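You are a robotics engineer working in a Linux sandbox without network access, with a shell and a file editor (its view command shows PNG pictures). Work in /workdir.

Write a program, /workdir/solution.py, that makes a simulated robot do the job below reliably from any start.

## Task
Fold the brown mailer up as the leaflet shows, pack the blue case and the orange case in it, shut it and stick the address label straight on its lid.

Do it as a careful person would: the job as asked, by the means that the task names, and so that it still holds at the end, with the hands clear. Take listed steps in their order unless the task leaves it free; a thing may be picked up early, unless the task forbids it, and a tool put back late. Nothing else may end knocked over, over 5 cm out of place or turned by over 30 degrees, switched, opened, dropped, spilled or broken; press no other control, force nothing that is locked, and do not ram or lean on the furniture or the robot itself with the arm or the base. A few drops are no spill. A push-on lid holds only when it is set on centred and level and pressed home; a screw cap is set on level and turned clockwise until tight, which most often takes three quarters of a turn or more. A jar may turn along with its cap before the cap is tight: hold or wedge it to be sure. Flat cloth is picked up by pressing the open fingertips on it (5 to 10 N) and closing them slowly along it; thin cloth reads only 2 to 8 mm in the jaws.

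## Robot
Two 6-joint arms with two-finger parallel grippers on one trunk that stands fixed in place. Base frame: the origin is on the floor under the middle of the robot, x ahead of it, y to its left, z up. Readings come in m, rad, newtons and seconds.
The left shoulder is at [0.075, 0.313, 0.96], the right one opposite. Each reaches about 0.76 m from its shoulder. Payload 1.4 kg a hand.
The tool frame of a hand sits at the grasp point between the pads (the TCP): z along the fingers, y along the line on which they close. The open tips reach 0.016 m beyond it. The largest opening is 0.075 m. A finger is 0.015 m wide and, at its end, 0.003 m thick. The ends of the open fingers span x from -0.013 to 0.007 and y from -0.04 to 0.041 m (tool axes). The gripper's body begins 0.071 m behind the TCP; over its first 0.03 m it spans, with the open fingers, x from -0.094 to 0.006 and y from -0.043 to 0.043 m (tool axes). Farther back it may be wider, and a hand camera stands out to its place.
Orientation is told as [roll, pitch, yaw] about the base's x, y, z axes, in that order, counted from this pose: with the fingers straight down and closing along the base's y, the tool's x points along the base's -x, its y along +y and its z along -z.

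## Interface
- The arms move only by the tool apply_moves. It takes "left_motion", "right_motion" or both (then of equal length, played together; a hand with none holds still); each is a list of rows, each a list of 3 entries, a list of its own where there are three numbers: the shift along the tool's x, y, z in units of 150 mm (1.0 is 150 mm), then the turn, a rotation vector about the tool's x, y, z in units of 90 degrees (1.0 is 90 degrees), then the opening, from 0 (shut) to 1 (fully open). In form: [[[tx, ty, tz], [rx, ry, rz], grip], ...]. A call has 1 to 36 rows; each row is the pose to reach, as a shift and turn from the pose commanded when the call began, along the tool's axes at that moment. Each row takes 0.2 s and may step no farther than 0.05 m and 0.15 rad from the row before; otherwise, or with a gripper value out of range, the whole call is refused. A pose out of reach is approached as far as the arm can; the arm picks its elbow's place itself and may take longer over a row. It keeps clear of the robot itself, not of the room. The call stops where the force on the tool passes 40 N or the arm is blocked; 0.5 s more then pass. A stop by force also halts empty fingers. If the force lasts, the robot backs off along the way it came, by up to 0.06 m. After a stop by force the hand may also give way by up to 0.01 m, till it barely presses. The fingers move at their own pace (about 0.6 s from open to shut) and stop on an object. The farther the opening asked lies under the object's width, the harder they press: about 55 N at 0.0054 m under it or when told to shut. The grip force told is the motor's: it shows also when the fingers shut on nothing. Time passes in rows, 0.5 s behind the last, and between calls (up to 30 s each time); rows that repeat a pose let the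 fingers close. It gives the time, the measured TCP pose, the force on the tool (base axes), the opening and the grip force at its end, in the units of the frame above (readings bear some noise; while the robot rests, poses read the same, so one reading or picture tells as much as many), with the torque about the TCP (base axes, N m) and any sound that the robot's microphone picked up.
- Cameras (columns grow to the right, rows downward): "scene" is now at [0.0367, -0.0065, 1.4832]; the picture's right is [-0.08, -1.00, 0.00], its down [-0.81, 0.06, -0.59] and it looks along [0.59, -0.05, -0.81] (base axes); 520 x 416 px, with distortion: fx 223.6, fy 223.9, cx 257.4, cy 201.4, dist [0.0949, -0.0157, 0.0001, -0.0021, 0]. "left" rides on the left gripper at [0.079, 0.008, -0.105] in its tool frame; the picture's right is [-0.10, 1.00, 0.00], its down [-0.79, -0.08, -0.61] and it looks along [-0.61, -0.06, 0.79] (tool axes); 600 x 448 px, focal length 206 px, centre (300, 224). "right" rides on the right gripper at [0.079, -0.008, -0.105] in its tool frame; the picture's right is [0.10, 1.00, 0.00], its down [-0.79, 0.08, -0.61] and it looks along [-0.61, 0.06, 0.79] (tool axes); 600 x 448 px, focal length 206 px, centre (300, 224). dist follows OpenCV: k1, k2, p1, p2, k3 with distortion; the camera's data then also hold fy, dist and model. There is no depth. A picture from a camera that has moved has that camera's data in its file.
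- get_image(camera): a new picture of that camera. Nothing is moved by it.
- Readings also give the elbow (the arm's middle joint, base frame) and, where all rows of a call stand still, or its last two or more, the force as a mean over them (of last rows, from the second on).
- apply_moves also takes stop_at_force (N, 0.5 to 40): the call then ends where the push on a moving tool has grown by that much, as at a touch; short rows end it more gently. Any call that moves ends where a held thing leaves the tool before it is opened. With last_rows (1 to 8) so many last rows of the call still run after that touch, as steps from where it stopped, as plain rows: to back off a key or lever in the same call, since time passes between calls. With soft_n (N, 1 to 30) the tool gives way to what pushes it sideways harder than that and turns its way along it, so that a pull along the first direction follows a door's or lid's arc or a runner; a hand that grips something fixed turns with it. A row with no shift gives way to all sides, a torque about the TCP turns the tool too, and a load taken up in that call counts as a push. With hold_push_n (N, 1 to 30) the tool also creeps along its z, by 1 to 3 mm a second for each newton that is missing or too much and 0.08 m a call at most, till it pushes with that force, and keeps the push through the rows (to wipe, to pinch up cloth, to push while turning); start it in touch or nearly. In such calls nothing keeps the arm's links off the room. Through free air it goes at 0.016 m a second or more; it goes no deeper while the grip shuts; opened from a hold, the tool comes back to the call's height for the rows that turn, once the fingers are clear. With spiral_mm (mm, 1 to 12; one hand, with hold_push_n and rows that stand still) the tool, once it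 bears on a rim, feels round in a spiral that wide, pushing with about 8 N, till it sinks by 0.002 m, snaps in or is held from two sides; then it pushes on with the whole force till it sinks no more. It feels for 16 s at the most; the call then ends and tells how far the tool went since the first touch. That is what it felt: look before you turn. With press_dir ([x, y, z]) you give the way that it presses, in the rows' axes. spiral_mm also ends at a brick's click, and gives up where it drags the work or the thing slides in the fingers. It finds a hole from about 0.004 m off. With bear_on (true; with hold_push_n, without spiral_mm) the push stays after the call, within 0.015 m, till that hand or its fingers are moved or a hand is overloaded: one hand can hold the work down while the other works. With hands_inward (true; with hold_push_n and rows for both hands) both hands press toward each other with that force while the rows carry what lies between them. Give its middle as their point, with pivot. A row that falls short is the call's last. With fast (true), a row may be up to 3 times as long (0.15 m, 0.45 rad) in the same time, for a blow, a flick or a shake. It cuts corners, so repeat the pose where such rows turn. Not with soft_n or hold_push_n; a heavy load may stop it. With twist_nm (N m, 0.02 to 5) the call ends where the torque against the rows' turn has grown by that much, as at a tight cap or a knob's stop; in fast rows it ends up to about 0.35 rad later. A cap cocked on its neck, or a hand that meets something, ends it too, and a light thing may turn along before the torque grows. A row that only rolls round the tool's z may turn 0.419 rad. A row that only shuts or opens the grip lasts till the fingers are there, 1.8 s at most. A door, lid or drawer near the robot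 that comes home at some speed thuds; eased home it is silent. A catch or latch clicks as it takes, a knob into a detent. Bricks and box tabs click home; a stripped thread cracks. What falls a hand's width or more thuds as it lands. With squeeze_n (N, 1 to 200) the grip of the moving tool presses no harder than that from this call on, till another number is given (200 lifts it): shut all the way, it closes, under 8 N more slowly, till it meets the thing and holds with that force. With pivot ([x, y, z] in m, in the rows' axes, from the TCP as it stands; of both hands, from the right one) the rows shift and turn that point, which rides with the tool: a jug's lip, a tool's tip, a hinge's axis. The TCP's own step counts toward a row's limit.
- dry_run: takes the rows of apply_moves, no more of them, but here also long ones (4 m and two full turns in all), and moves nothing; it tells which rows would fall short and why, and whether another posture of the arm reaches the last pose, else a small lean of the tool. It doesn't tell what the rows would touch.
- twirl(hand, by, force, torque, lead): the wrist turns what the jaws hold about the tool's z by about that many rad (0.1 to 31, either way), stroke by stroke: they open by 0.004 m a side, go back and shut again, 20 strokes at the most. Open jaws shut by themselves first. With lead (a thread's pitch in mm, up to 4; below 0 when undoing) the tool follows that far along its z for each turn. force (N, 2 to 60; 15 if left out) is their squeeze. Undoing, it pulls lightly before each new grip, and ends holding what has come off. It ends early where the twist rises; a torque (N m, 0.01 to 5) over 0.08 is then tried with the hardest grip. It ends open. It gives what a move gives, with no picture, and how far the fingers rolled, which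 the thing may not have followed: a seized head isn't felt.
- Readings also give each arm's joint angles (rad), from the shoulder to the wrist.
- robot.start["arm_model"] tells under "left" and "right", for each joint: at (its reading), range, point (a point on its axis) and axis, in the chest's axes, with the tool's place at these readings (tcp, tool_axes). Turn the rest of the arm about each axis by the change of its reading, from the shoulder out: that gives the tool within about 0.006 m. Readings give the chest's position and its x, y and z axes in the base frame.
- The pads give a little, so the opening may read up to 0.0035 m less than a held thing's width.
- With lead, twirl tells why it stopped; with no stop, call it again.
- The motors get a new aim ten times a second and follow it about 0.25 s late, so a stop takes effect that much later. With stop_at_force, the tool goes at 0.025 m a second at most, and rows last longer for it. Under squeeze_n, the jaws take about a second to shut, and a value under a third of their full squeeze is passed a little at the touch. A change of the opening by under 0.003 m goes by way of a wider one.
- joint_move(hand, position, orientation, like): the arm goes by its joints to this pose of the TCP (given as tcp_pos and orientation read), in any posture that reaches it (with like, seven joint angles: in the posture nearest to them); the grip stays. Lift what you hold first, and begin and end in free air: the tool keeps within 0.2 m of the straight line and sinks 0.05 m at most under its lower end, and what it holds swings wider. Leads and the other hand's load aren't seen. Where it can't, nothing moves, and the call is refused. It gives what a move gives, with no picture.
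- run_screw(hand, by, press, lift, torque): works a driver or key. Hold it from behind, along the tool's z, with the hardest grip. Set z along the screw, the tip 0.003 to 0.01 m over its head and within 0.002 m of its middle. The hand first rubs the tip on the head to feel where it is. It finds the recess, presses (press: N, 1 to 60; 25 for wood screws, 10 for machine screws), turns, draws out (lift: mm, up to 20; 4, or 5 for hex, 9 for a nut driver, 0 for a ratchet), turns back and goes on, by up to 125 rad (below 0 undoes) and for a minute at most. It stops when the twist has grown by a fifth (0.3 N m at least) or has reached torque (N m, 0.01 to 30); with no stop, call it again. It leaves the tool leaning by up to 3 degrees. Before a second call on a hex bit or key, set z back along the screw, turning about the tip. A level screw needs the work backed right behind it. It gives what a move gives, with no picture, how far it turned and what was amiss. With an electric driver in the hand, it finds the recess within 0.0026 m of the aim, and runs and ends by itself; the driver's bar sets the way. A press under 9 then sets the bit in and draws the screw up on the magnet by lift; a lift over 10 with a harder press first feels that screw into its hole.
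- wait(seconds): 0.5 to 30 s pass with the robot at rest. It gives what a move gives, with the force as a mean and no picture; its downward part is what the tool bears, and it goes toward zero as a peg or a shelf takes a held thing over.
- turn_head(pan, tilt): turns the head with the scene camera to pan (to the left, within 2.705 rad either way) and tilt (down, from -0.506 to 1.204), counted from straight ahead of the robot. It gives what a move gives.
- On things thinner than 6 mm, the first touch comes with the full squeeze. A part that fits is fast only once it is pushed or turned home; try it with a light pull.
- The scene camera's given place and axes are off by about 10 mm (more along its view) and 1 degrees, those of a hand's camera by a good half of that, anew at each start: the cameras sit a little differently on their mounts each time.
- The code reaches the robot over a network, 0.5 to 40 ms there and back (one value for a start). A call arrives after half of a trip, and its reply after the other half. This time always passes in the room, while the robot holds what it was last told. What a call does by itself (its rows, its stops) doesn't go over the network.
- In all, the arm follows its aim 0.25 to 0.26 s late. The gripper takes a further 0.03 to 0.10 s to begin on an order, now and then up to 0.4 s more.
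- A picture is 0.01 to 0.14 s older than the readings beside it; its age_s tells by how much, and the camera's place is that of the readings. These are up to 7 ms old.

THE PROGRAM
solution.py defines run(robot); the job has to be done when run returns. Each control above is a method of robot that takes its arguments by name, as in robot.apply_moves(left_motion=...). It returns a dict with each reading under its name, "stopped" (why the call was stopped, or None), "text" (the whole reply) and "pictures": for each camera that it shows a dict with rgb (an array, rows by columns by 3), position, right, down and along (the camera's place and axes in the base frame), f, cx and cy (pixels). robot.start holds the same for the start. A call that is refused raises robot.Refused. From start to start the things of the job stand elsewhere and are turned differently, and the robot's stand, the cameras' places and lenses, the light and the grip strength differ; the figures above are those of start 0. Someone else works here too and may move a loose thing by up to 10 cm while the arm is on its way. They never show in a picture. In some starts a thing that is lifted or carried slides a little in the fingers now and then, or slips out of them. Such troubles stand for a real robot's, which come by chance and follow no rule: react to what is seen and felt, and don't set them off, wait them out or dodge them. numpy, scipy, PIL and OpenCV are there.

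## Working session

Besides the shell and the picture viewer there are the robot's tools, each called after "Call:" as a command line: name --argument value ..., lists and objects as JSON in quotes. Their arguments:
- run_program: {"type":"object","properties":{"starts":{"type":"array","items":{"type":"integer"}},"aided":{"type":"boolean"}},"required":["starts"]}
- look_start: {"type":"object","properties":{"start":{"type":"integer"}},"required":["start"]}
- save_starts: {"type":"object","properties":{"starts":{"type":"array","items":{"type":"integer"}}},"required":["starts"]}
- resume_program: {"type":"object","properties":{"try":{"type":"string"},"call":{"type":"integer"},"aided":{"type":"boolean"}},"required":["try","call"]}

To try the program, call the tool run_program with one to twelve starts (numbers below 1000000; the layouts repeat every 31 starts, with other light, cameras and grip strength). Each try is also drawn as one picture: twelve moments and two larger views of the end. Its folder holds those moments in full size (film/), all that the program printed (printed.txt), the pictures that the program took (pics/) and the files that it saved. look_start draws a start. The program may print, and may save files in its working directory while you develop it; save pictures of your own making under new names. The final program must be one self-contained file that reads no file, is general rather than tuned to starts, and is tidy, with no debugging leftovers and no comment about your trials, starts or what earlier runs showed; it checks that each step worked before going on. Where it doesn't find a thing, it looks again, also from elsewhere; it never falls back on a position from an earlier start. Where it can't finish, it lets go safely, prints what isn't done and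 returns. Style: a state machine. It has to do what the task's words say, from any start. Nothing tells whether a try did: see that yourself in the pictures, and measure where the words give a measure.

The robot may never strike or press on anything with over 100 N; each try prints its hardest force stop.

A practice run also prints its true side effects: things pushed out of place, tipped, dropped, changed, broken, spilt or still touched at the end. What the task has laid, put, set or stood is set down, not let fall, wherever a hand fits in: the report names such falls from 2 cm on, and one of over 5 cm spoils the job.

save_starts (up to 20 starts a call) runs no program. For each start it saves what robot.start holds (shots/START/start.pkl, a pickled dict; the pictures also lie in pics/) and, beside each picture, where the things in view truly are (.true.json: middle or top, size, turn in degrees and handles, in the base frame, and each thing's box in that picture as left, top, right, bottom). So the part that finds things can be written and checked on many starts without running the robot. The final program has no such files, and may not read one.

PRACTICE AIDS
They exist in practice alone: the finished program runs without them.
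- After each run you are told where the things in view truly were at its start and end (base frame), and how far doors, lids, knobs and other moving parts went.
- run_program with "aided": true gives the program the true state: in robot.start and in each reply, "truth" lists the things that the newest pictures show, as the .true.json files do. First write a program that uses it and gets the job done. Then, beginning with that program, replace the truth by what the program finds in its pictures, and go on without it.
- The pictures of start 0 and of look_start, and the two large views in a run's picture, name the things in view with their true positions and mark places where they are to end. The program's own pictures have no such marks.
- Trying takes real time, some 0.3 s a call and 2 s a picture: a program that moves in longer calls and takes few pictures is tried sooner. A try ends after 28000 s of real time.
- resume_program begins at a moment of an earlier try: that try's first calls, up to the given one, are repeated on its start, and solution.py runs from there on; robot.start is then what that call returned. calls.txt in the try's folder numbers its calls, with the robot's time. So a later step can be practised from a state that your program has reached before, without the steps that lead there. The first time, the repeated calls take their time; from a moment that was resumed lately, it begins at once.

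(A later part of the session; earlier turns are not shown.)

Call:
run_program --starts '[8,9,11,13,14,15,16,17,18,19,20,21]' --aided true

```text
start 8: the program ran to its end; ended at 747 s after 423 calls; force stops 0; side effects: none; picture: runs/101_start8/film.png
truly, at the start (base frame, m): brown mailer middle [0.374, 0.108, 0.741], turned -141.0 degrees; blue case middle [0.391, 0.335, 0.748], turned -32.0 degrees; brown mailer inside top [0.376, 0.105, 0.743], turned -141.0 degrees; orange case middle [0.56, 0.272, 0.748], turned -86.0 degrees; address label middle [0.348, -0.263, 0.815], turned -53.0 degrees; brown mailer right inner wall middle [0.24, 0.0, 0.741], turned to -0.0 degrees (shut 90.0, open 0.0); brown mailer right wall top middle [0.264, 0.019, 0.741], turned to -0.0 degrees (shut 90.0, open 0.0); brown mailer left front ear middle [0.405, 0.231, 0.741], turned to -0.0 degrees (shut 90.0, open 0.0); brown mailer right back ear middle [0.343, -0.014, 0.741], turned to 0.0 degrees (shut 90.0, open 0.0); brown mailer right outer wall middle [0.288, 0.038, 0.741], turned to -0.0 degrees (shut 90.0, open 0.0); brown mailer front wall middle [0.326, 0.168, 0.741], turned to 0.0 degrees (shut 90.0, open 0.0); brown mailer right lid wing middle [0.399, -0.068, 0.741], turned to 0.0 degrees (shut 90.0, open 0.0); brown mailer left outer wall middle [0.46, 0.178, 0.741], turned to -0.0 degrees (shut 90.0, open 0.0); brown mailer right front ear middle [0.248, 0.103, 0.741], turned to -0.0 degrees (shut 90.0, open 0.0); brown mailer left wall top middle [0.484, 0.198, 0.741], turned to -0.0 degrees (shut 90.0, open 0.0); brown mailer left inner wall middle [0.507, 0.216, 0.741], turned to -0.0 degrees (shut 90.0, open 0.0)
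truly, at the end (base frame, m): brown mailer middle [0.498, 0.072, 0.741], turned -78.0 degrees; blue case middle [0.512, 0.046, 0.751], turned -78.0 degrees; brown mailer inside top [0.502, 0.073, 0.743], turned -78.0 degrees; orange case middle [0.499, 0.105, 0.751], turned -78.0 degrees; address label middle [0.352, -0.258, 0.815], turned -54.0 degrees; yellow lead middle [0.313, 0.562, 0.743]; label feeder middle [0.386, -0.234, 0.777], turned -53.0 degrees; green lead middle [0.397, 0.562, 0.743]; green knurled adaptor middle [0.46, -0.625, 0.767], turned -90.0 degrees; yellow plug middle [0.29, 0.688, 0.747], turned 5.0 degrees; yellow plug middle [0.336, 0.688, 0.747], turned 1.0 degrees; green plug middle [0.374, 0.688, 0.747], turned 177.0 degrees; brown mailer left wall top middle [0.481, 0.15, 0.797], turned to 83.8 degrees (shut 90.0, open 0.0); brown mailer left lid wing middle [0.487, 0.141, 0.809], turned to 96.3 degrees (shut 90.0, open 0.0); green plug middle [0.42, 0.688, 0.747], turned 1.0 degrees; brown mailer left front ear middle [0.449, 0.143, 0.77], turned to 89.4 degrees (shut 90.0, open 0.0)
truly, parts that move: brown mailer right inner wall turns from 90 (shut) to 0 (open) degrees: -0 at the start, -0 to 110.8 on the way, 99.5 at the end; brown mailer right wall top turns from 90 (shut) to 0 (open) degrees: -0 at the start, -0.1 to 88.1 on the way, 79.6 at the end; brown mailer left front ear turns from 90 (shut) to 0 (open) degrees: -0 at the start, -1.3 to 149.6 on the way, 89.4 at the end; brown mailer right back ear turns from 90 (shut) to 0 (open) degrees: 0 at the start, -5.3 to 159.5 on the way, 89.4 at the end; brown mailer right outer wall turns from 90 (shut) to 0 (open) degrees: -0 at the start, -1.7 to 91.1 on the way, 89.5 at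 the end; brown mailer front wall turns from 90 (shut) to 0 (open) degrees: 0 at the start, -5.4 to 85.6 on the way, 81.7 at the end; brown mailer right lid wing turns from 90 (shut) to 0 (open) degrees: 0 at the start, 0 to 172 on the way, 99.8 at the end; brown mailer left outer wall turns from 90 (shut) to 0 (open) degrees: -0 at the start, -0 to 90.5 on the way, 89.4 at the end
Stopped, as no review yet. Not done: label.

start 9: the program ran to its end; ended at 792 s after 452 calls; force stops 0; side effects: none; picture: runs/101_start9/film.png
truly, at the start (base frame, m): brown mailer middle [0.457, 0.099, 0.741], turned 145.0 degrees; blue case middle [0.371, 0.362, 0.748], turned 110.0 degrees; brown mailer inside top [0.455, 0.095, 0.743], turned 145.0 degrees; orange case middle [0.615, 0.362, 0.748], turned -58.0 degrees; address label middle [0.435, -0.241, 0.815], turned -66.0 degrees; brown mailer right lid wing middle [0.294, 0.026, 0.741], turned to 0.0 degrees (shut 90.0, open 0.0); brown mailer right front ear middle [0.418, 0.219, 0.741], turned to -0.0 degrees (shut 90.0, open 0.0); brown mailer right inner wall middle [0.317, 0.197, 0.741], turned to -0.0 degrees (shut 90.0, open 0.0); brown mailer right wall top middle [0.341, 0.18, 0.741], turned to -0.0 degrees (shut 90.0, open 0.0); brown mailer tuck flap middle [0.328, -0.085, 0.741], turned to -0.0 degrees (shut 90.0, open 0.0); brown mailer right outer wall middle [0.366, 0.162, 0.741], turned to -0.0 degrees (shut 90.0, open 0.0); brown mailer lid middle [0.37, -0.026, 0.741], turned to -0.0 degrees (shut 90.0, open 0.0); brown mailer right back ear middle [0.331, 0.095, 0.741], turned to 0.0 degrees (shut 90.0, open 0.0); brown mailer back wall middle [0.413, 0.035, 0.741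], turned to -0.0 degrees (shut 90.0, open 0.0); brown mailer front wall middle [0.501, 0.161, 0.741], turned to 0.0 degrees (shut 90.0, open 0.0); brown mailer left lid wing middle [0.445, -0.079, 0.741], turned to 0.0 degrees (shut 90.0, open 0.0)
truly, at the end (base frame, m): brown mailer middle [0.495, 0.051, 0.741], turned -82.0 degrees; blue case middle [0.507, 0.02, 0.751], turned 97.0 degrees; brown mailer inside top [0.499, 0.051, 0.743], turned -82.0 degrees; orange case middle [0.496, 0.086, 0.751], turned -82.0 degrees; address label middle [0.521, 0.034, 0.822], turned -82.0 degrees; yellow lead middle [0.313, 0.562, 0.743]; green lead middle [0.397, 0.562, 0.743]; label feeder middle [0.479, -0.222, 0.777], turned -66.0 degrees; green knurled adaptor middle [0.46, -0.625, 0.767], turned -90.0 degrees; yellow plug middle [0.29, 0.688, 0.747], turned 5.0 degrees; yellow plug middle [0.336, 0.688, 0.747], turned 1.0 degrees; green plug middle [0.374, 0.688, 0.747], turned 178.0 degrees; green plug middle [0.42, 0.688, 0.747], turned 1.0 degrees; brown mailer left wall top middle [0.485, 0.131, 0.797], turned to 84.4 degrees (shut 90.0, open 0.0); brown mailer left lid wing middle [0.49, 0.12, 0.809], turned to 98.4 degrees (shut 90.0, open 0.0); brown mailer left outer wall middle [0.484, 0.134, 0.769], turned to 89.4 degrees (shut 90.0, open 0.0)
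truly, parts that move: brown mailer right lid wing turns from 90 (shut) to 0 (open) degrees: 0 at the start, 0 to 172 on the way, 99.7 at the end; brown mailer right front ear turns from 90 (shut) to 0 (open) degrees: -0 at the start, -0.3 to 155.2 on the way, 89.3 at the end; brown mailer right inner wall turns from 90 (shut) to 0 (open) degrees: -0 at the start, -0 to 112.3 on the way, 99.7 at the end; brown mailer right wall top turns from 90 (shut) to 0 (open) degrees: -0 at the start, -0.1 to 88.6 on the way, 79.5 at the end; brown mailer tuck flap turns from 90 (shut) to 0 (open) degrees: -0 at the start, -24.6 to 91 on the way, 4.9 at the end; brown mailer right outer wall turns from 90 (shut) to 0 (open) degrees: -0 at the start, -1.9 to 91.2 on the way, 89.5 at the end; brown mailer lid turns from 90 (shut) to 0 (open) degrees: -0 at the start, -1.9 to 98.6 on the way, 82.7 at the end; brown mailer right back ear turns from 90 (shut) to 0 (open) degrees: 0 at the start, -5.4 to 157.3 on the way, 89.4 at the end
Stopped, as no review yet. Not done: label.

start 11: the program ran to its end; ended at 1156 s after 640 calls; force stops 0; side effects: none; picture: runs/101_start11/film.png
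truly, at the start (base frame, m): brown mailer middle [0.414, 0.058, 0.741], turned 37.0 degrees; blue case middle [0.458, 0.371, 0.748], turned -168.0 degrees; brown mailer inside top [0.412, 0.062, 0.743], turned 37.0 degrees; orange case middle [0.652, 0.268, 0.748], turned 16.0 degrees; address label middle [0.445, -0.245, 0.815], turned -93.0 degrees; brown mailer tuck flap middle [0.28, 0.238, 0.741], turned to -0.0 degrees (shut 90.0, open 0.0); brown mailer left wall top middle [0.3, -0.027, 0.741], turned to -0.0 degrees (shut 90.0, open 0.0); brown mailer left inner wall middle [0.276, -0.045, 0.741], turned to -0.0 degrees (shut 90.0, open 0.0); brown mailer left front ear middle [0.378, -0.063, 0.741], turned to -0.0 degrees (shut 90.0, open 0.0); brown mailer left outer wall middle [0.325, -0.008, 0.741], turned to -0.0 degrees (shut 90.0, open 0.0); brown mailer lid middle [0.322, 0.18, 0.741], turned to -0.0 degrees (shut 90.0, open 0.0); brown mailer right lid wing middle [0.396, 0.236, 0.741], turned to 0.0 degrees (shut 90.0, open 0.0); brown mailer left back ear middle [0.288, 0.058, 0.741], turned to 0.0 degrees (shut 90.0, open 0.0); brown mailer left lid wing middle [0.249, 0.125, 0.741], turned to 0.0 degrees (shut 90.0, open 0.0); brown mailer back wall middle [0.368, 0.12, 0.741], turned to -0.0 degrees (shut 90.0, open 0.0); brown mailer front wall middle [0.46, -0.003, 0.741], turned to 0.0 degrees (shut 90.0, open 0.0)
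truly, at the end (base frame, m): brown mailer middle [0.443, 0.087, 0.741], turned -79.0 degrees; brown mailer inside top [0.447, 0.088, 0.743], turned -79.0 degrees; address label middle [0.454, 0.07, 0.797], turned -80.0 degrees; yellow lead middle [0.363, 0.562, 0.743]; green lead middle [0.447, 0.562, 0.743]; label feeder middle [0.493, -0.248, 0.777], turned -93.0 degrees; brown mailer left wall top middle [0.428, 0.166, 0.798], turned to 73.9 degrees (shut 90.0, open 0.0); brown mailer left front ear middle [0.396, 0.16, 0.771], turned to 89.8 degrees (shut 90.0, open 0.0); brown mailer left outer wall middle [0.427, 0.169, 0.769], turned to 89.7 degrees (shut 90.0, open 0.0); brown mailer left inner wall middle [0.428, 0.162, 0.772], turned to 105.1 degrees (shut 90.0, open 0.0); yellow plug middle [0.34, 0.688, 0.747], turned 5.0 degrees; brown mailer left lid wing middle [0.433, 0.154, 0.775], turned to 102.8 degrees (shut 90.0, open 0.0); yellow plug middle [0.386, 0.688, 0.747], turned 1.0 degrees; green knurled adaptor middle [0.51, -0.625, 0.767], turned -90.0 degrees; green plug middle [0.424, 0.688, 0.747], turned 177.0 degrees; green plug middle [0.47, 0.688, 0.747], turned 1.0 degrees
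truly, parts that move: brown mailer tuck flap turns from 90 (shut) to 0 (open) degrees: -0 at the start, -0 to 131.8 on the way, 85.3 at the end; brown mailer left wall top turns from 90 (shut) to 0 (open) degrees: -0 at the start, -1.6 to 90.1 on the way, 73.9 at the end; brown mailer left inner wall turns from 90 (shut) to 0 (open) degrees: -0 at the start, -1.7 to 110.7 on the way, 105.1 at the end; brown mailer left front ear turns from 90 (shut) to 0 (open) degrees: -0 at the start, -0.7 to 141.9 on the way, 89.8 at the end; brown mailer left outer wall turns from 90 (shut) to 0 (open) degrees: -0 at the start, -1 to 90.5 on the way, 89.7 at the end; brown mailer lid turns from 90 (shut) to 0 (open) degrees: -0 at the start, -4.1 to 101.4 on the way, 93.7 at the end; brown mailer right lid wing turns from 90 (shut) to 0 (open) degrees: 0 at the start, 0 to 172 on the way, 97.3 at the end; brown mailer left back ear turns from 90 (shut) to 0 (open) degrees: 0 at the start, -5.2 to 170.1 on the way, 89.4 at the end

start 13: the program ran to its end; ended at 883 s after 490 calls; force stops 0; side effects: none; picture: runs/101_start13/film.png
truly, at the start (base frame, m): brown mailer middle [0.431, -0.007, 0.741], turned -88.0 degrees; blue case middle [0.578, 0.268, 0.748], turned 11.0 degrees; brown mailer inside top [0.435, -0.006, 0.743], turned -88.0 degrees; orange case middle [0.593, 0.175, 0.748], turned 90.0 degrees; address label middle [0.512, -0.339, 0.815], turned -79.0 degrees; brown mailer right front ear middle [0.359, -0.11, 0.741], turned to -0.0 degrees (shut 90.0, open 0.0); brown mailer right outer wall middle [0.434, -0.118, 0.741], turned to -0.0 degrees (shut 90.0, open 0.0); brown mailer front wall middle [0.354, -0.009, 0.741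], turned to 0.0 degrees (shut 90.0, open 0.0); brown mailer right wall top middle [0.435, -0.148, 0.741], turned to -0.0 degrees (shut 90.0, open 0.0); brown mailer left front ear middle [0.352, 0.092, 0.741], turned to -0.0 degrees (shut 90.0, open 0.0); brown mailer right inner wall middle [0.436, -0.178, 0.741], turned to -0.0 degrees (shut 90.0, open 0.0); brown mailer left inner wall middle [0.426, 0.165, 0.741], turned to -0.0 degrees (shut 90.0, open 0.0); brown mailer left wall top middle [0.427, 0.135, 0.741], turned to -0.0 degrees (shut 90.0, open 0.0); brown mailer left outer wall middle [0.428, 0.104, 0.741], turned to -0.0 degrees (shut 90.0, open 0.0); brown mailer right back ear middle [0.51, -0.106, 0.741], turned to 0.0 degrees (shut 90.0, open 0.0); brown mailer back wall middle [0.508, -0.004, 0.741], turned to -0.0 degrees (shut 90.0, open 0.0)
truly, at the end (base frame, m): brown mailer middle [0.427, 0.082, 0.741], turned -78.0 degrees; blue case middle [0.441, 0.055, 0.751], turned 102.0 degrees; brown mailer inside top [0.43, 0.082, 0.743], turned -78.0 degrees; address label middle [0.438, 0.064, 0.802], turned -79.0 degrees; yellow lead middle [0.363, 0.462, 0.743]; green lead middle [0.447, 0.462, 0.743]; yellow plug middle [0.34, 0.588, 0.747], turned 5.0 degrees; yellow plug middle [0.386, 0.588, 0.747], turned 1.0 degrees; green plug middle [0.424, 0.588, 0.747], turned 177.0 degrees; green plug middle [0.47, 0.588, 0.747], turned 1.0 degrees; brown mailer left wall top middle [0.41, 0.16, 0.797], turned to 76.2 degrees (shut 90.0, open 0.0); label feeder middle [0.559, -0.33, 0.777], turned -79.0 degrees; brown mailer left front ear middle [0.379, 0.153, 0.771], turned to 89.8 degrees (shut 90.0, open 0.0); brown mailer left outer wall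 middle [0.41, 0.163, 0.769], turned to 89.7 degrees (shut 90.0, open 0.0); brown mailer left lid wing middle [0.411, 0.15, 0.782], turned to 96.9 degrees (shut 90.0, open 0.0); brown mailer left inner wall middle [0.411, 0.157, 0.771], turned to 102.9 degrees (shut 90.0, open 0.0)
truly, parts that move: brown mailer right front ear turns from 90 (shut) to 0 (open) degrees: -0 at the start, -0 to 157.1 on the way, 89.8 at the end; brown mailer right outer wall turns from 90 (shut) to 0 (open) degrees: -0 at the start, -1.8 to 91.1 on the way, 89.6 at the end; brown mailer front wall turns from 90 (shut) to 0 (open) degrees: 0 at the start, -3.8 to 86.7 on the way, 80.8 at the end; brown mailer right wall top turns from 90 (shut) to 0 (open) degrees: -0 at the start, -0.1 to 87 on the way, 77.2 at the end; brown mailer left front ear turns from 90 (shut) to 0 (open) degrees: -0 at the start, -0.9 to 153.1 on the way, 89.8 at the end; brown mailer right inner wall turns from 90 (shut) to 0 (open) degrees: -0 at the start, -0 to 108.5 on the way, 101.9 at the end; brown mailer left inner wall turns from 90 (shut) to 0 (open) degrees: -0 at the start, -0.1 to 110 on the way, 102.9 at the end; brown mailer left wall top turns from 90 (shut) to 0 (open) degrees: -0 at the start, -2.1 to 92.3 on the way, 76.2 at the end

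start 14: the program ran to its end; ended at 840 s after 463 calls; force stops 0; side effects: none; picture: runs/101_start14/film.png
truly, at the start (base frame, m): brown mailer middle [0.494, 0.058, 0.741], turned 151.0 degrees; blue case middle [0.64, 0.26, 0.748], turned -171.0 degrees; brown mailer inside top [0.492, 0.054, 0.743], turned 151.0 degrees; orange case middle [0.487, 0.303, 0.748], turned 31.0 degrees; address label middle [0.488, -0.35, 0.815], turned -90.0 degrees; brown mailer tuck flap middle [0.386, -0.139, 0.741], turned to -0.0 degrees (shut 90.0, open 0.0); brown mailer right lid wing middle [0.34, -0.032, 0.741], turned to 0.0 degrees (shut 90.0, open 0.0); brown mailer lid middle [0.421, -0.076, 0.741], turned to -0.0 degrees (shut 90.0, open 0.0); brown mailer right back ear middle [0.369, 0.04, 0.741], turned to 0.0 degrees (shut 90.0, open 0.0); brown mailer right inner wall middle [0.343, 0.141, 0.741], turned to -0.0 degrees (shut 90.0, open 0.0); brown mailer back wall middle [0.457, -0.01, 0.741], turned to -0.0 degrees (shut 90.0, open 0.0); brown mailer left lid wing middle [0.501, -0.12, 0.741], turned to 0.0 degrees (shut 90.0, open 0.0); brown mailer right wall top middle [0.37, 0.126, 0.741], turned to -0.0 degrees (shut 90.0, open 0.0); brown mailer right outer wall middle [0.397, 0.111, 0.741], turned to -0.0 degrees (shut 90.0, open 0.0); brown mailer right front ear middle [0.441, 0.173, 0.741], turned to -0.0 degrees (shut 90.0, open 0.0); brown mailer left back ear middle [0.547, -0.057, 0.741], turned to 0.0 degrees (shut 90.0, open 0.0)
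truly, at the end (base frame, m): brown mailer inside top [0.48, 0.1, 0.743], turned -77.0 degrees; address label middle [0.484, 0.08, 0.797], turned -77.0 degrees; yellow lead middle [0.363, 0.462, 0.743]; green lead middle [0.447, 0.462, 0.743]; yellow plug middle [0.34, 0.588, 0.747], turned 5.0 degrees; yellow plug middle [0.386, 0.588, 0.747], turned 1.0 degrees; green plug middle [0.424, 0.588, 0.747], turned 177.0 degrees; label feeder middle [0.536, -0.35, 0.777], turned -90.0 degrees; brown mailer left wall top middle [0.458, 0.177, 0.797], turned to 83.4 degrees (shut 90.0, open 0.0); brown mailer left front ear middle [0.427, 0.169, 0.77], turned to 89.8 degrees (shut 90.0, open 0.0); brown mailer left outer wall middle [0.457, 0.18, 0.769], turned to 89.5 degrees (shut 90.0, open 0.0); brown mailer left inner wall middle [0.459, 0.173, 0.771], turned to 95.8 degrees (shut 90.0, open 0.0); brown mailer left lid wing middle [0.461, 0.166, 0.775], turned to 98.9 degrees (shut 90.0, open 0.0); brown mailer lid middle [0.477, 0.099, 0.794], turned to 91.4 degrees (shut 90.0, open 0.0); brown mailer front wall middle [0.424, 0.087, 0.768], turned to 81.7 degrees (shut 90.0, open 0.0); brown mailer tuck flap middle [0.431, 0.088, 0.768], turned to 87.9 degrees (shut 90.0, open 0.0)
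truly, parts that move: brown mailer tuck flap turns from 90 (shut) to 0 (open) degrees: -0 at the start, -0 to 117.1 on the way, 87.9 at the end; brown mailer right lid wing turns from 90 (shut) to 0 (open) degrees: 0 at the start, -0.1 to 167 on the way, 88.9 at the end; brown mailer lid turns from 90 (shut) to 0 (open) degrees: -0 at the start, -2.7 to 100.2 on the way, 91.4 at the end; brown mailer right back ear turns from 90 (shut) to 0 (open) degrees: 0 at the start, -5.1 to 154.1 on the way, 89.4 at the end; brown mailer right inner wall turns from 90 (shut) to 0 (open) degrees: -0 at the start, -0 to 111.6 on the way, 98.9 at the end; brown mailer back wall turns from 90 (shut) to 0 (open) degrees: -0 at the start, -0 to 139.9 on the way, 91.4 at the end; brown mailer left lid wing turns from 90 (shut) to 0 (open) degrees: 0 at the start, 0 to 172 on the way, 98.9 at the end; brown mailer right wall top turns from 90 (shut) to 0 (open) degrees: -0 at the start, -0.1 to 87.3 on the way, 80.2 at the end

start 15: the program ran to its end; ended at 736 s after 416 calls; force stops 0; side effects: none; picture: runs/101_start15/film.png
truly, at the start (base frame, m): brown mailer middle [0.453, 0.031, 0.741], turned -75.0 degrees; blue case middle [0.419, 0.302, 0.748], turned 51.0 degrees; brown mailer inside top [0.456, 0.032, 0.743], turned -75.0 degrees; orange case middle [0.526, 0.36, 0.748], turned 132.0 degrees; address label middle [0.565, -0.222, 0.815], turned -101.0 degrees; brown mailer left inner wall middle [0.409, 0.197, 0.741], turned to -0.0 degrees (shut 90.0, open 0.0); brown mailer left wall top middle [0.416, 0.168, 0.741], turned to -0.0 degrees (shut 90.0, open 0.0); brown mailer left front ear middle [0.354, 0.11, 0.741], turned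 to -0.0 degrees (shut 90.0, open 0.0); brown mailer left outer wall middle [0.424, 0.138, 0.741], turned to -0.0 degrees (shut 90.0, open 0.0); brown mailer left back ear middle [0.5, 0.148, 0.741], turned to 0.0 degrees (shut 90.0, open 0.0); brown mailer front wall middle [0.378, 0.011, 0.741], turned to 0.0 degrees (shut 90.0, open 0.0); brown mailer left lid wing middle [0.577, 0.159, 0.741], turned to 0.0 degrees (shut 90.0, open 0.0); brown mailer back wall middle [0.527, 0.051, 0.741], turned to -0.0 degrees (shut 90.0, open 0.0); label feeder middle [0.612, -0.232, 0.777], turned -101.0 degrees; yellow lead middle [0.413, 0.562, 0.743]; fittings board middle [0.65, -0.655, 0.748], turned -90.0 degrees
truly, at the end (base frame, m): brown mailer middle [0.459, 0.097, 0.741], turned -76.0 degrees; brown mailer inside top [0.463, 0.098, 0.743], turned -76.0 degrees; address label middle [0.466, 0.079, 0.797], turned -76.0 degrees; yellow lead middle [0.413, 0.562, 0.743]; green lead middle [0.497, 0.562, 0.743]; brown mailer left wall top middle [0.44, 0.175, 0.797], turned to 82.5 degrees (shut 90.0, open 0.0); brown mailer left front ear middle [0.409, 0.167, 0.77], turned to 89.8 degrees (shut 90.0, open 0.0); brown mailer left outer wall middle [0.439, 0.179, 0.769], turned to 89.5 degrees (shut 90.0, open 0.0); brown mailer left inner wall middle [0.441, 0.172, 0.771], turned to 96.7 degrees (shut 90.0, open 0.0); brown mailer left lid wing middle [0.443, 0.165, 0.775], turned to 99.1 degrees (shut 90.0, open 0.0); yellow plug middle [0.39, 0.688, 0.747], turned 5.0 degrees; yellow plug middle [0.436, 0.688, 0.747], turned 1.0 degrees; green plug middle [0.474, 0.688, 0.747], turned 178.0 degrees; green knurled adaptor middle [0.56, -0.625, 0.767], turned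 -90.0 degrees; brown mailer lid middle [0.459, 0.098, 0.794], turned to 91.4 degrees (shut 90.0, open 0.0); green plug middle [0.52, 0.688, 0.747], turned 1.0 degrees
truly, parts that move: brown mailer left inner wall turns from 90 (shut) to 0 (open) degrees: -0 at the start, -3.1 to 109.7 on the way, 96.7 at the end; brown mailer left wall top turns from 90 (shut) to 0 (open) degrees: -0 at the start, -2.5 to 91.5 on the way, 82.5 at the end; brown mailer left front ear turns from 90 (shut) to 0 (open) degrees: -0 at the start, -0.9 to 154.2 on the way, 89.8 at the end; brown mailer left outer wall turns from 90 (shut) to 0 (open) degrees: -0 at the start, -0 to 90.5 on the way, 89.5 at the end; brown mailer left back ear turns from 90 (shut) to 0 (open) degrees: 0 at the start, -4.9 to 155.1 on the way, 89.3 at the end; brown mailer front wall turns from 90 (shut) to 0 (open) degrees: 0 at the start, -3.7 to 86.5 on the way, 81.7 at the end; brown mailer left lid wing turns from 90 (shut) to 0 (open) degrees: 0 at the start, 0 to 170.7 on the way, 99.1 at the end; brown mailer back wall turns from 90 (shut) to 0 (open) degrees: -0 at the start, -0 to 139.8 on the way, 91.4 at the end

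start 16: the program ran to its end; ended at 856 s after 499 calls; force stops 0; side effects: none; picture: runs/101_start16/film.png
truly, at the start (base frame, m): brown mailer middle [0.496, -0.005, 0.741], turned 27.0 degrees; blue case middle [0.428, 0.292, 0.748], turned 93.0 degrees; brown mailer inside top [0.494, -0.001, 0.743], turned 27.0 degrees; orange case middle [0.69, 0.323, 0.748], turned -52.0 degrees; address label middle [0.675, -0.228, 0.815], turned -57.0 degrees; brown mailer left inner wall middle [0.343, -0.083, 0.741], turned to -0.0 degrees (shut 90.0, open 0.0); brown mailer tuck flap middle [0.394, 0.195, 0.741], turned to -0.0 degrees (shut 90.0, open 0.0); brown mailer left wall top middle [0.37, -0.069, 0.741], turned to -0.0 degrees (shut 90.0, open 0.0); brown mailer left lid wing middle [0.345, 0.089, 0.741], turned to 0.0 degrees (shut 90.0, open 0.0); brown mailer lid middle [0.427, 0.131, 0.741], turned to -0.0 degrees (shut 90.0, open 0.0); brown mailer left outer wall middle [0.397, -0.055, 0.741], turned to -0.0 degrees (shut 90.0, open 0.0); brown mailer left front ear middle [0.44, -0.118, 0.741], turned to -0.0 degrees (shut 90.0, open 0.0); brown mailer left back ear middle [0.372, 0.016, 0.741], turned to 0.0 degrees (shut 90.0, open 0.0); brown mailer right lid wing middle [0.508, 0.173, 0.741], turned to 0.0 degrees (shut 90.0, open 0.0); brown mailer back wall middle [0.461, 0.064, 0.741], turned to -0.0 degrees (shut 90.0, open 0.0); brown mailer front wall middle [0.531, -0.073, 0.741], turned to 0.0 degrees (shut 90.0, open 0.0)
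truly, at the end (base frame, m): brown mailer middle [0.624, 0.074, 0.741], turned -90.0 degrees; blue case middle [0.625, 0.045, 0.751], turned 90.0 degrees; brown mailer inside top [0.628, 0.074, 0.743], turned -90.0 degrees; orange case middle [0.625, 0.092, 0.751], turned -88.0 degrees; address label middle [0.675, -0.228, 0.815], turned -57.0 degrees; yellow lead middle [0.413, 0.512, 0.743]; green lead middle [0.497, 0.512, 0.743]; yellow plug middle [0.39, 0.638, 0.747], turned 5.0 degrees; yellow plug middle [0.436, 0.638, 0.747], turned 1.0 degrees; green knurled adaptor middle [0.56, -0.675, 0.767], turned -90.0 degrees
truly, parts that move: brown mailer left inner wall turns from 90 (shut) to 0 (open) degrees: -0 at the start, -3.9 to 111.8 on the way, 66.1 at the end; brown mailer tuck flap turns from 90 (shut) to 0 (open) degrees: -0 at the start, -0 to 116.9 on the way, 41.6 at the end; brown mailer left wall top turns from 90 (shut) to 0 (open) degrees: -0 at the start, -3 to 94.2 on the way, 52.3 at the end; brown mailer left lid wing turns from 90 (shut) to 0 (open) degrees: 0 at the start, 0 to 169.3 on the way, 95.6 at the end; brown mailer lid turns from 90 (shut) to 0 (open) degrees: -0 at the start, -2 to 35.7 on the way, 7.8 at the end; brown mailer left outer wall turns from 90 (shut) to 0 (open) degrees: -0 at the start, -0 to 90.5 on the way, 16.7 at the end; brown mailer left front ear turns from 90 (shut) to 0 (open) degrees: -0 at the start, -1 to 146.9 on the way, 79.4 at the end; brown mailer left back ear turns from 90 (shut) to 0 (open) degrees: 0 at the start, -5.2 to 155.5 on the way, 87.5 at the end
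Stopped, as the left hand didn't get hold of the side wall. Not done: lid, label.

start 17: the program ran to its end; ended at 762 s after 425 calls; force stops 0; side effects: none; picture: runs/101_start17/film.png
truly, at the start (base frame, m): brown mailer middle [0.527, -0.126, 0.741], turned 13.0 degrees; blue case middle [0.359, 0.137, 0.748], turned -65.0 degrees; brown mailer inside top [0.526, -0.122, 0.743], turned 13.0 degrees; orange case middle [0.415, 0.305, 0.748], turned -175.0 degrees; address label middle [0.414, -0.359, 0.815], turned -78.0 degrees; brown mailer left inner wall middle [0.36, -0.165, 0.741], turned to -0.0 degrees (shut 90.0, open 0.0); brown mailer left wall top middle [0.389, -0.158, 0.741], turned to -0.0 degrees (shut 90.0, open 0.0); brown mailer left outer wall middle [0.419, -0.151, 0.741], turned to -0.0 degrees (shut 90.0, open 0.0); brown mailer left front ear middle [0.445, -0.223, 0.741], turned to -0.0 degrees (shut 90.0, open 0.0); brown mailer left back ear middle [0.411, -0.075, 0.741], turned to 0.0 degrees (shut 90.0, open 0.0); brown mailer left lid wing middle [0.403, 0.002, 0.741], turned to 0.0 degrees (shut 90.0, open 0.0); brown mailer tuck flap middle [0.476, 0.092, 0.741], turned to -0.0 degrees (shut 90.0, open 0.0); label feeder middle [0.461, -0.349, 0.777], turned -78.0 degrees; brown mailer front wall middle [0.544, -0.201, 0.741], turned to 0.0 degrees (shut 90.0, open 0.0); brown mailer back wall middle [0.51, -0.051, 0.741], turned to -0.0 degrees (shut 90.0, open 0.0); brown mailer lid middle [0.493, 0.022, 0.741], turned to -0.0 degrees (shut 90.0, open 0.0)
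truly, at the end (base frame, m): brown mailer middle [0.469, 0.056, 0.741], turned -86.0 degrees; blue case middle [0.479, 0.028, 0.751], turned -87.0 degrees; brown mailer inside top [0.473, 0.056, 0.743], turned -86.0 degrees; orange case middle [0.476, 0.086, 0.751], turned 94.0 degrees; address label middle [0.543, -0.014, 0.761], turned 3.0 degrees; yellow lead middle [0.363, 0.462, 0.743]; label feeder middle [0.461, -0.349, 0.777], turned -78.0 degrees; green lead middle [0.447, 0.462, 0.743]; yellow plug middle [0.34, 0.588, 0.747], turned 5.0 degrees; yellow plug middle [0.386, 0.588, 0.747], turned 1.0 degrees; green plug middle [0.424, 0.588, 0.747], turned 177.0 degrees; brown mailer left wall top middle [0.464, 0.136, 0.797], turned to 84.2 degrees (shut 90.0, open 0.0); brown mailer left lid wing middle [0.47, 0.125, 0.811], turned to 100.1 degrees (shut 90.0, open 0.0); brown mailer left outer wall middle [0.464, 0.14, 0.769], turned to 89.4 degrees (shut 90.0, open 0.0); brown mailer left inner wall middle [0.464, 0.132, 0.771], turned to 95.0 degrees (shut 90.0, open 0.0); brown mailer tuck flap middle [0.426, 0.053, 0.861], turned to 25.8 degrees (shut 90.0, open 0.0)
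truly, parts that move: brown mailer left inner wall turns from 90 (shut) to 0 (open) degrees: -0 at the start, -5.4 to 109.4 on the way, 95 at the end; brown mailer left wall top turns from 90 (shut) to 0 (open) degrees: -0 at the start, -3.7 to 93.2 on the way, 84.2 at the end; brown mailer left outer wall turns from 90 (shut) to 0 (open) degrees: -0 at the start, -0 to 90.5 on the way, 89.4 at the end; brown mailer left front ear turns from 90 (shut) to 0 (open) degrees: -0 at the start, -1.2 to 149.4 on the way, 89.4 at the end; brown mailer left back ear turns from 90 (shut) to 0 (open) degrees: 0 at the start, -5 to 156.7 on the way, 89.3 at the end; brown mailer left lid wing turns from 90 (shut) to 0 (open) degrees: 0 at the start, -0.1 to 172 on the way, 100.1 at the end; brown mailer tuck flap turns from 90 (shut) to 0 (open) degrees: -0 at the start, -0 to 96 on the way, 25.8 at the end; brown mailer front wall turns from 90 (shut) to 0 (open) degrees: 0 at the start, -4.9 to 85.3 on the way, 81.9 at the end
Stopped, as no review yet. Not done: label.

start 18: the program ran to its end; ended at 510 s after 273 calls; force stops 1, the hardest at 40 N; side effects: none; picture: runs/101_start18/film.png
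truly, at the start (base frame, m): brown mailer middle [0.469, 0.081, 0.741], turned -121.0 degrees; blue case middle [0.454, 0.359, 0.748], turned 55.0 degrees; brown mailer inside top [0.472, 0.079, 0.743], turned -121.0 degrees; orange case middle [0.565, 0.391, 0.748], turned 101.0 degrees; address label middle [0.62, -0.189, 0.815], turned -80.0 degrees; brown mailer right front ear middle [0.352, 0.033, 0.741], turned to -0.0 degrees (shut 90.0, open 0.0); brown mailer right inner wall middle [0.38, -0.066, 0.741], turned to -0.0 degrees (shut 90.0, open 0.0); brown mailer right wall top middle [0.396, -0.041, 0.741], turned to -0.0 degrees (shut 90.0, open 0.0); brown mailer right outer wall middle [0.412, -0.014, 0.741], turned to -0.0 degrees (shut 90.0, open 0.0); brown mailer front wall middle [0.403, 0.121, 0.741], turned to 0.0 degrees (shut 90.0, open 0.0); brown mailer right back ear middle [0.481, -0.045, 0.741], turned to 0.0 degrees (shut 90.0, open 0.0); brown mailer left front ear middle [0.456, 0.207, 0.741], turned to -0.0 degrees (shut 90.0, open 0.0); brown mailer back wall middle [0.535, 0.042, 0.741], turned to -0.0 degrees (shut 90.0, open 0.0); brown mailer right lid wing middle [0.552, -0.076, 0.741], turned to 0.0 degrees (shut 90.0, open 0.0); brown mailer left outer wall middle [0.526, 0.176, 0.741], turned to -0.0 degrees (shut 90.0, open 0.0); brown mailer left wall top middle [0.541, 0.203, 0.741], turned to -0.0 degrees (shut 90.0, open 0.0)
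truly, at the end (base frame, m): brown mailer middle [0.432, 0.06, 0.741], turned -76.0 degrees; blue case middle [0.454, 0.359, 0.748], turned 55.0 degrees; brown mailer inside top [0.436, 0.061, 0.743], turned -76.0 degrees; orange case middle [0.565, 0.391, 0.748], turned 101.0 degrees; address label middle [0.62, -0.189, 0.815], turned -80.0 degrees; yellow lead middle [0.363, 0.612, 0.743]; brown mailer left lid wing middle [0.471, 0.163, 0.844], turned to 1.3 degrees (shut 90.0, open 0.0); green lead middle [0.447, 0.612, 0.743]; green knurled adaptor middle [0.51, -0.575, 0.767], turned -90.0 degrees; brown mailer left wall top middle [0.413, 0.138, 0.797], turned to 84.5 degrees (shut 90.0, open 0.0); brown mailer left front ear middle [0.382, 0.13, 0.77], turned to 89.3 degrees (shut 90.0, open 0.0); brown mailer left outer wall middle [0.412, 0.141, 0.769], turned to 89.4 degrees (shut 90.0, open 0.0); brown mailer left inner wall middle [0.414, 0.134, 0.77], turned to 94.7 degrees (shut 90.0, open 0.0); brown mailer left back ear middle [0.444, 0.145, 0.77], turned to 89.3 degrees (shut 90.0, open 0.0); yellow plug middle [0.34, 0.738, 0.747], turned 5.0 degrees; brown mailer tuck flap middle [0.501, 0.076, 0.915], turned to 1.1 degrees (shut 90.0, open 0.0)
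truly, parts that move: brown mailer right front ear turns from 90 (shut) to 0 (open) degrees: -0 at the start, -0 to 0.3 on the way, 0.2 at the end; brown mailer right inner wall turns from 90 (shut) to 0 (open) degrees: -0 at the start, -0 to 0.4 on the way, 0.3 at the end; brown mailer right wall top turns from 90 (shut) to 0 (open) degrees: -0 at the start, -0.1 to 0.7 on the way, 0.5 at the end; brown mailer right outer wall turns from 90 (shut) to 0 (open) degrees: -0 at the start, -1.9 to 1.7 on the way, 0.5 at the end; brown mailer front wall turns from 90 (shut) to 0 (open) degrees: 0 at the start, -4.7 to 86 on the way, 82 at the end; brown mailer right back ear turns from 90 (shut) to 0 (open) degrees: 0 at the start, -4.8 to 1.4 on the way, 0.1 at the end; brown mailer left front ear turns from 90 (shut) to 0 (open) degrees: -0 at the start, -1.5 to 148.3 on the way, 89.3 at the end; brown mailer back wall turns from 90 (shut) to 0 (open) degrees: -0 at the start, -0 to 140 on the way, 82.7 at the end
Stopped, as the tab of the left side didn't click home. Not done: left side, right side, blue case, orange case, lid, label.

start 19: the program ran to its end; ended at 705 s after 391 calls; force stops 1, the hardest at 40 N; side effects: none; picture: runs/101_start19/film.png
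truly, at the start (base frame, m): brown mailer middle [0.336, 0.004, 0.741], turned -102.0 degrees; blue case middle [0.596, 0.039, 0.748], turned -116.0 degrees; brown mailer inside top [0.34, 0.003, 0.743], turned -102.0 degrees; orange case middle [0.451, 0.257, 0.748], turned -117.0 degrees; address label middle [0.559, -0.372, 0.815], turned -75.0 degrees; brown mailer left front ear middle [0.284, 0.119, 0.741], turned to -0.0 degrees (shut 90.0, open 0.0); brown mailer left outer wall middle [0.36, 0.113, 0.741], turned to -0.0 degrees (shut 90.0, open 0.0); brown mailer left wall top middle [0.366, 0.143, 0.741], turned to -0.0 degrees (shut 90.0, open 0.0); brown mailer left inner wall middle [0.372, 0.172, 0.741], turned to -0.0 degrees (shut 90.0, open 0.0); brown mailer front wall middle [0.261, 0.02, 0.741], turned to 0.0 degrees (shut 90.0, open 0.0); brown mailer left back ear middle [0.431, 0.088, 0.741], turned to 0.0 degrees (shut 90.0, open 0.0); brown mailer right wall top middle [0.307, -0.134, 0.741], turned to -0.0 degrees (shut 90.0, open 0.0); brown mailer right outer wall middle [0.313, -0.104, 0.741], turned to -0.0 degrees (shut 90.0, open 0.0); brown mailer right inner wall middle [0.3, -0.164, 0.741], turned to -0.0 degrees (shut 90.0, open 0.0); brown mailer back wall middle [0.412, -0.012, 0.741], turned to -0.0 degrees (shut 90.0, open 0.0); brown mailer right front ear middle [0.241, -0.079, 0.741], turned to -0.0 degrees (shut 90.0, open 0.0)
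truly, at the end (base frame, m): brown mailer middle [0.447, 0.12, 0.741], turned -83.0 degrees; blue case middle [0.619, 0.278, 0.748], turned -90.0 degrees; brown mailer inside top [0.451, 0.12, 0.743], turned -83.0 degrees; orange case middle [0.285, 0.264, 0.748], turned -35.0 degrees; address label middle [0.559, -0.372, 0.815], turned -75.0 degrees; yellow lead middle [0.313, 0.412, 0.743]; green lead middle [0.397, 0.412, 0.743]; yellow plug middle [0.29, 0.538, 0.747], turned 5.0 degrees; yellow plug middle [0.336, 0.538, 0.747], turned 1.0 degrees; green plug middle [0.374, 0.538, 0.747], turned 178.0 degrees; green plug middle [0.42, 0.538, 0.747], turned 1.0 degrees; brown mailer left lid wing middle [0.498, 0.218, 0.844], turned to 1.2 degrees (shut 90.0, open 0.0); brown mailer left wall top middle [0.438, 0.2, 0.797], turned to 81.2 degrees (shut 90.0, open 0.0); brown mailer left inner wall middle [0.438, 0.196, 0.771], turned to 98.0 degrees (shut 90.0, open 0.0); brown mailer left back ear middle [0.469, 0.203, 0.77], turned to 89.3 degrees (shut 90.0, open 0.0); brown mailer tuck flap middle [0.516, 0.128, 0.915], turned to 1.0 degrees (shut 90.0, open 0.0)
truly, parts that move: brown mailer left front ear turns from 90 (shut) to 0 (open) degrees: -0 at the start, -1.5 to 151.3 on the way, 85.4 at the end; brown mailer left outer wall turns from 90 (shut) to 0 (open) degrees: -0 at the start, -0.6 to 90.5 on the way, 89.9 at the end; brown mailer left wall top turns from 90 (shut) to 0 (open) degrees: -0 at the start, -3.1 to 91 on the way, 81.2 at the end; brown mailer left inner wall turns from 90 (shut) to 0 (open) degrees: -0 at the start, -1.4 to 109.2 on the way, 98 at the end; brown mailer front wall turns from 90 (shut) to 0 (open) degrees: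 0 at the start, -3.4 to 88.6 on the way, 81.8 at the end; brown mailer left back ear turns from 90 (shut) to 0 (open) degrees: 0 at the start, -5.2 to 155.7 on the way, 89.3 at the end; brown mailer right wall top turns from 90 (shut) to 0 (open) degrees: -0 at the start, -0 to 86.2 on the way, 61 at the end; brown mailer right outer wall turns from 90 (shut) to 0 (open) degrees: -0 at the start, -1.8 to 91 on the way, 21.7 at the end
Stopped, as the right side didn't roll over. Not done: right side, blue case, orange case, lid, label.

start 20: the program ran to its end; ended at 849 s after 470 calls; force stops 1, the hardest at 40 N; side effects: none; picture: runs/101_start20/film.png
truly, at the start (base frame, m): brown mailer middle [0.43, 0.042, 0.741], turned -112.0 degrees; blue case middle [0.373, 0.339, 0.748], turned 12.0 degrees; brown mailer inside top [0.434, 0.041, 0.743], turned -112.0 degrees; orange case middle [0.303, 0.249, 0.748], turned -85.0 degrees; address label middle [0.476, -0.232, 0.815], turned -100.0 degrees; brown mailer left front ear middle [0.399, 0.165, 0.741], turned to -0.0 degrees (shut 90.0, open 0.0); brown mailer right front ear middle [0.322, -0.023, 0.741], turned to -0.0 degrees (shut 90.0, open 0.0); brown mailer right inner wall middle [0.365, -0.117, 0.741], turned to -0.0 degrees (shut 90.0, open 0.0); brown mailer right wall top middle [0.377, -0.089, 0.741], turned to -0.0 degrees (shut 90.0, open 0.0); brown mailer front wall middle [0.359, 0.071, 0.741], turned to 0.0 degrees (shut 90.0, open 0.0); brown mailer right outer wall middle [0.388, -0.06, 0.741], turned to -0.0 degrees (shut 90.0, open 0.0); brown mailer left wall top middle [0.484, 0.174, 0.741], turned to -0.0 degrees (shut 90.0, open 0.0); brown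 mailer left outer wall middle [0.473, 0.145, 0.741], turned to -0.0 degrees (shut 90.0, open 0.0); brown mailer left inner wall middle [0.496, 0.201, 0.741], turned to -0.0 degrees (shut 90.0, open 0.0); brown mailer right back ear middle [0.462, -0.08, 0.741], turned to 0.0 degrees (shut 90.0, open 0.0); brown mailer left back ear middle [0.539, 0.107, 0.741], turned to 0.0 degrees (shut 90.0, open 0.0)
truly, at the end (base frame, m): brown mailer middle [0.461, 0.082, 0.741], turned -76.0 degrees; brown mailer inside top [0.465, 0.083, 0.743], turned -76.0 degrees; address label middle [0.477, 0.064, 0.797], turned -76.0 degrees; yellow lead middle [0.313, 0.562, 0.743]; green lead middle [0.397, 0.562, 0.743]; green knurled adaptor middle [0.46, -0.625, 0.767], turned -90.0 degrees; brown mailer left wall top middle [0.442, 0.16, 0.797], turned to 81.6 degrees (shut 90.0, open 0.0); label feeder middle [0.523, -0.24, 0.777], turned -100.0 degrees; yellow plug middle [0.29, 0.688, 0.747], turned 5.0 degrees; brown mailer left front ear middle [0.411, 0.152, 0.77], turned to 89.9 degrees (shut 90.0, open 0.0); yellow plug middle [0.336, 0.688, 0.747], turned 1.0 degrees; brown mailer left outer wall middle [0.441, 0.163, 0.769], turned to 89.5 degrees (shut 90.0, open 0.0); green plug middle [0.374, 0.688, 0.747], turned 178.0 degrees; brown mailer left inner wall middle [0.443, 0.157, 0.771], turned to 97.5 degrees (shut 90.0, open 0.0); brown mailer left lid wing middle [0.446, 0.15, 0.775], turned to 97.4 degrees (shut 90.0, open 0.0); green plug middle [0.42, 0.688, 0.747], turned 1.0 degrees
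truly, parts that move: brown mailer left front ear turns from 90 (shut) to 0 (open) degrees: -0 at the start, -1 to 152.5 on the way, 89.9 at the end; brown mailer right front ear turns from 90 (shut) to 0 (open) degrees: -0 at the start, -0.6 to 160.2 on the way, 89.8 at the end; brown mailer right inner wall turns from 90 (shut) to 0 (open) degrees: -0 at the start, -0.1 to 111.6 on the way, 100.4 at the end; brown mailer right wall top turns from 90 (shut) to 0 (open) degrees: -0 at the start, -0 to 87.6 on the way, 78.7 at the end; brown mailer front wall turns from 90 (shut) to 0 (open) degrees: 0 at the start, -6 to 86.2 on the way, 81.4 at the end; brown mailer right outer wall turns from 90 (shut) to 0 (open) degrees: -0 at the start, -2 to 91.4 on the way, 89.6 at the end; brown mailer left wall top turns from 90 (shut) to 0 (open) degrees: -0 at the start, -4.4 to 93.2 on the way, 81.6 at the end; brown mailer left outer wall turns from 90 (shut) to 0 (open) degrees: -0 at the start, -0 to 90.5 on the way, 89.5 at the end

start 21: the program ran to its end; ended at 760 s after 414 calls; force stops 0; side effects: none; picture: runs/101_start21/film.png
truly, at the start (base frame, m): brown mailer middle [0.296, 0.063, 0.741], turned -84.0 degrees; blue case middle [0.373, 0.293, 0.748], turned -24.0 degrees; brown mailer inside top [0.3, 0.063, 0.743], turned -84.0 degrees; orange case middle [0.518, 0.368, 0.748], turned -72.0 degrees; address label middle [0.515, -0.276, 0.815], turned -85.0 degrees; brown mailer right outer wall middle [0.308, -0.047, 0.741], turned to -0.0 degrees (shut 90.0, open 0.0); brown mailer right front ear middle [0.232, -0.046, 0.741], turned to -0.0 degrees (shut 90.0, open 0.0); brown mailer left inner wall middle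 [0.279, 0.234, 0.741], turned to -0.0 degrees (shut 90.0, open 0.0); brown mailer right wall top middle [0.311, -0.078, 0.741], turned to -0.0 degrees (shut 90.0, open 0.0); brown mailer left wall top middle [0.282, 0.204, 0.741], turned to -0.0 degrees (shut 90.0, open 0.0); brown mailer right inner wall middle [0.314, -0.108, 0.741], turned to -0.0 degrees (shut 90.0, open 0.0); brown mailer left outer wall middle [0.285, 0.173, 0.741], turned to -0.0 degrees (shut 90.0, open 0.0); brown mailer front wall middle [0.22, 0.055, 0.741], turned to 0.0 degrees (shut 90.0, open 0.0); brown mailer right back ear middle [0.382, -0.03, 0.741], turned to 0.0 degrees (shut 90.0, open 0.0); brown mailer left back ear middle [0.361, 0.172, 0.741], turned to 0.0 degrees (shut 90.0, open 0.0); brown mailer back wall middle [0.373, 0.071, 0.741], turned to -0.0 degrees (shut 90.0, open 0.0)
truly, at the end (base frame, m): brown mailer middle [0.454, 0.097, 0.741], turned -79.0 degrees; brown mailer inside top [0.458, 0.098, 0.743], turned -79.0 degrees; address label middle [0.46, 0.077, 0.797], turned -79.0 degrees; yellow lead middle [0.263, 0.512, 0.743]; green lead middle [0.347, 0.512, 0.743]; yellow plug middle [0.286, 0.638, 0.747], turned 1.0 degrees; green plug middle [0.324, 0.638, 0.747], turned 178.0 degrees; yellow plug middle [0.24, 0.638, 0.747], turned 5.0 degrees; green plug middle [0.37, 0.638, 0.747], turned 1.0 degrees; brown mailer left wall top middle [0.439, 0.176, 0.797], turned to 80.8 degrees (shut 90.0, open 0.0); brown mailer left front ear middle [0.407, 0.17, 0.77], turned to 89.8 degrees (shut 90.0, open 0.0); brown mailer left outer wall middle [0.438, 0.179, 0.769], turned to 89.5 degrees (shut 90.0, open 0.0); green knurled adaptor middle [0.41, -0.675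, 0.767], turned -90.0 degrees; brown mailer left inner wall middle [0.439, 0.172, 0.771], turned to 98.4 degrees (shut 90.0, open 0.0); brown mailer left lid wing middle [0.442, 0.165, 0.775], turned to 99.4 degrees (shut 90.0, open 0.0); label feeder middle [0.563, -0.271, 0.777], turned -85.0 degrees
truly, parts that move: brown mailer right outer wall turns from 90 (shut) to 0 (open) degrees: -0 at the start, -1.8 to 91.5 on the way, 89.6 at the end; brown mailer right front ear turns from 90 (shut) to 0 (open) degrees: -0 at the start, -0 to 162 on the way, 89.8 at the end; brown mailer left inner wall turns from 90 (shut) to 0 (open) degrees: -0 at the start, -5.4 to 107.1 on the way, 98.4 at the end; brown mailer right wall top turns from 90 (shut) to 0 (open) degrees: -0 at the start, -0 to 87.7 on the way, 80.6 at the end; brown mailer left wall top turns from 90 (shut) to 0 (open) degrees: -0 at the start, -4 to 93.1 on the way, 80.8 at the end; brown mailer right inner wall turns from 90 (shut) to 0 (open) degrees: -0 at the start, -0 to 109.7 on the way, 98.5 at the end; brown mailer left outer wall turns from 90 (shut) to 0 (open) degrees: -0 at the start, -0 to 90.5 on the way, 89.5 at the end; brown mailer front wall turns from 90 (shut) to 0 (open) degrees: 0 at the start, -5.9 to 86 on the way, 81.5 at the end
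```

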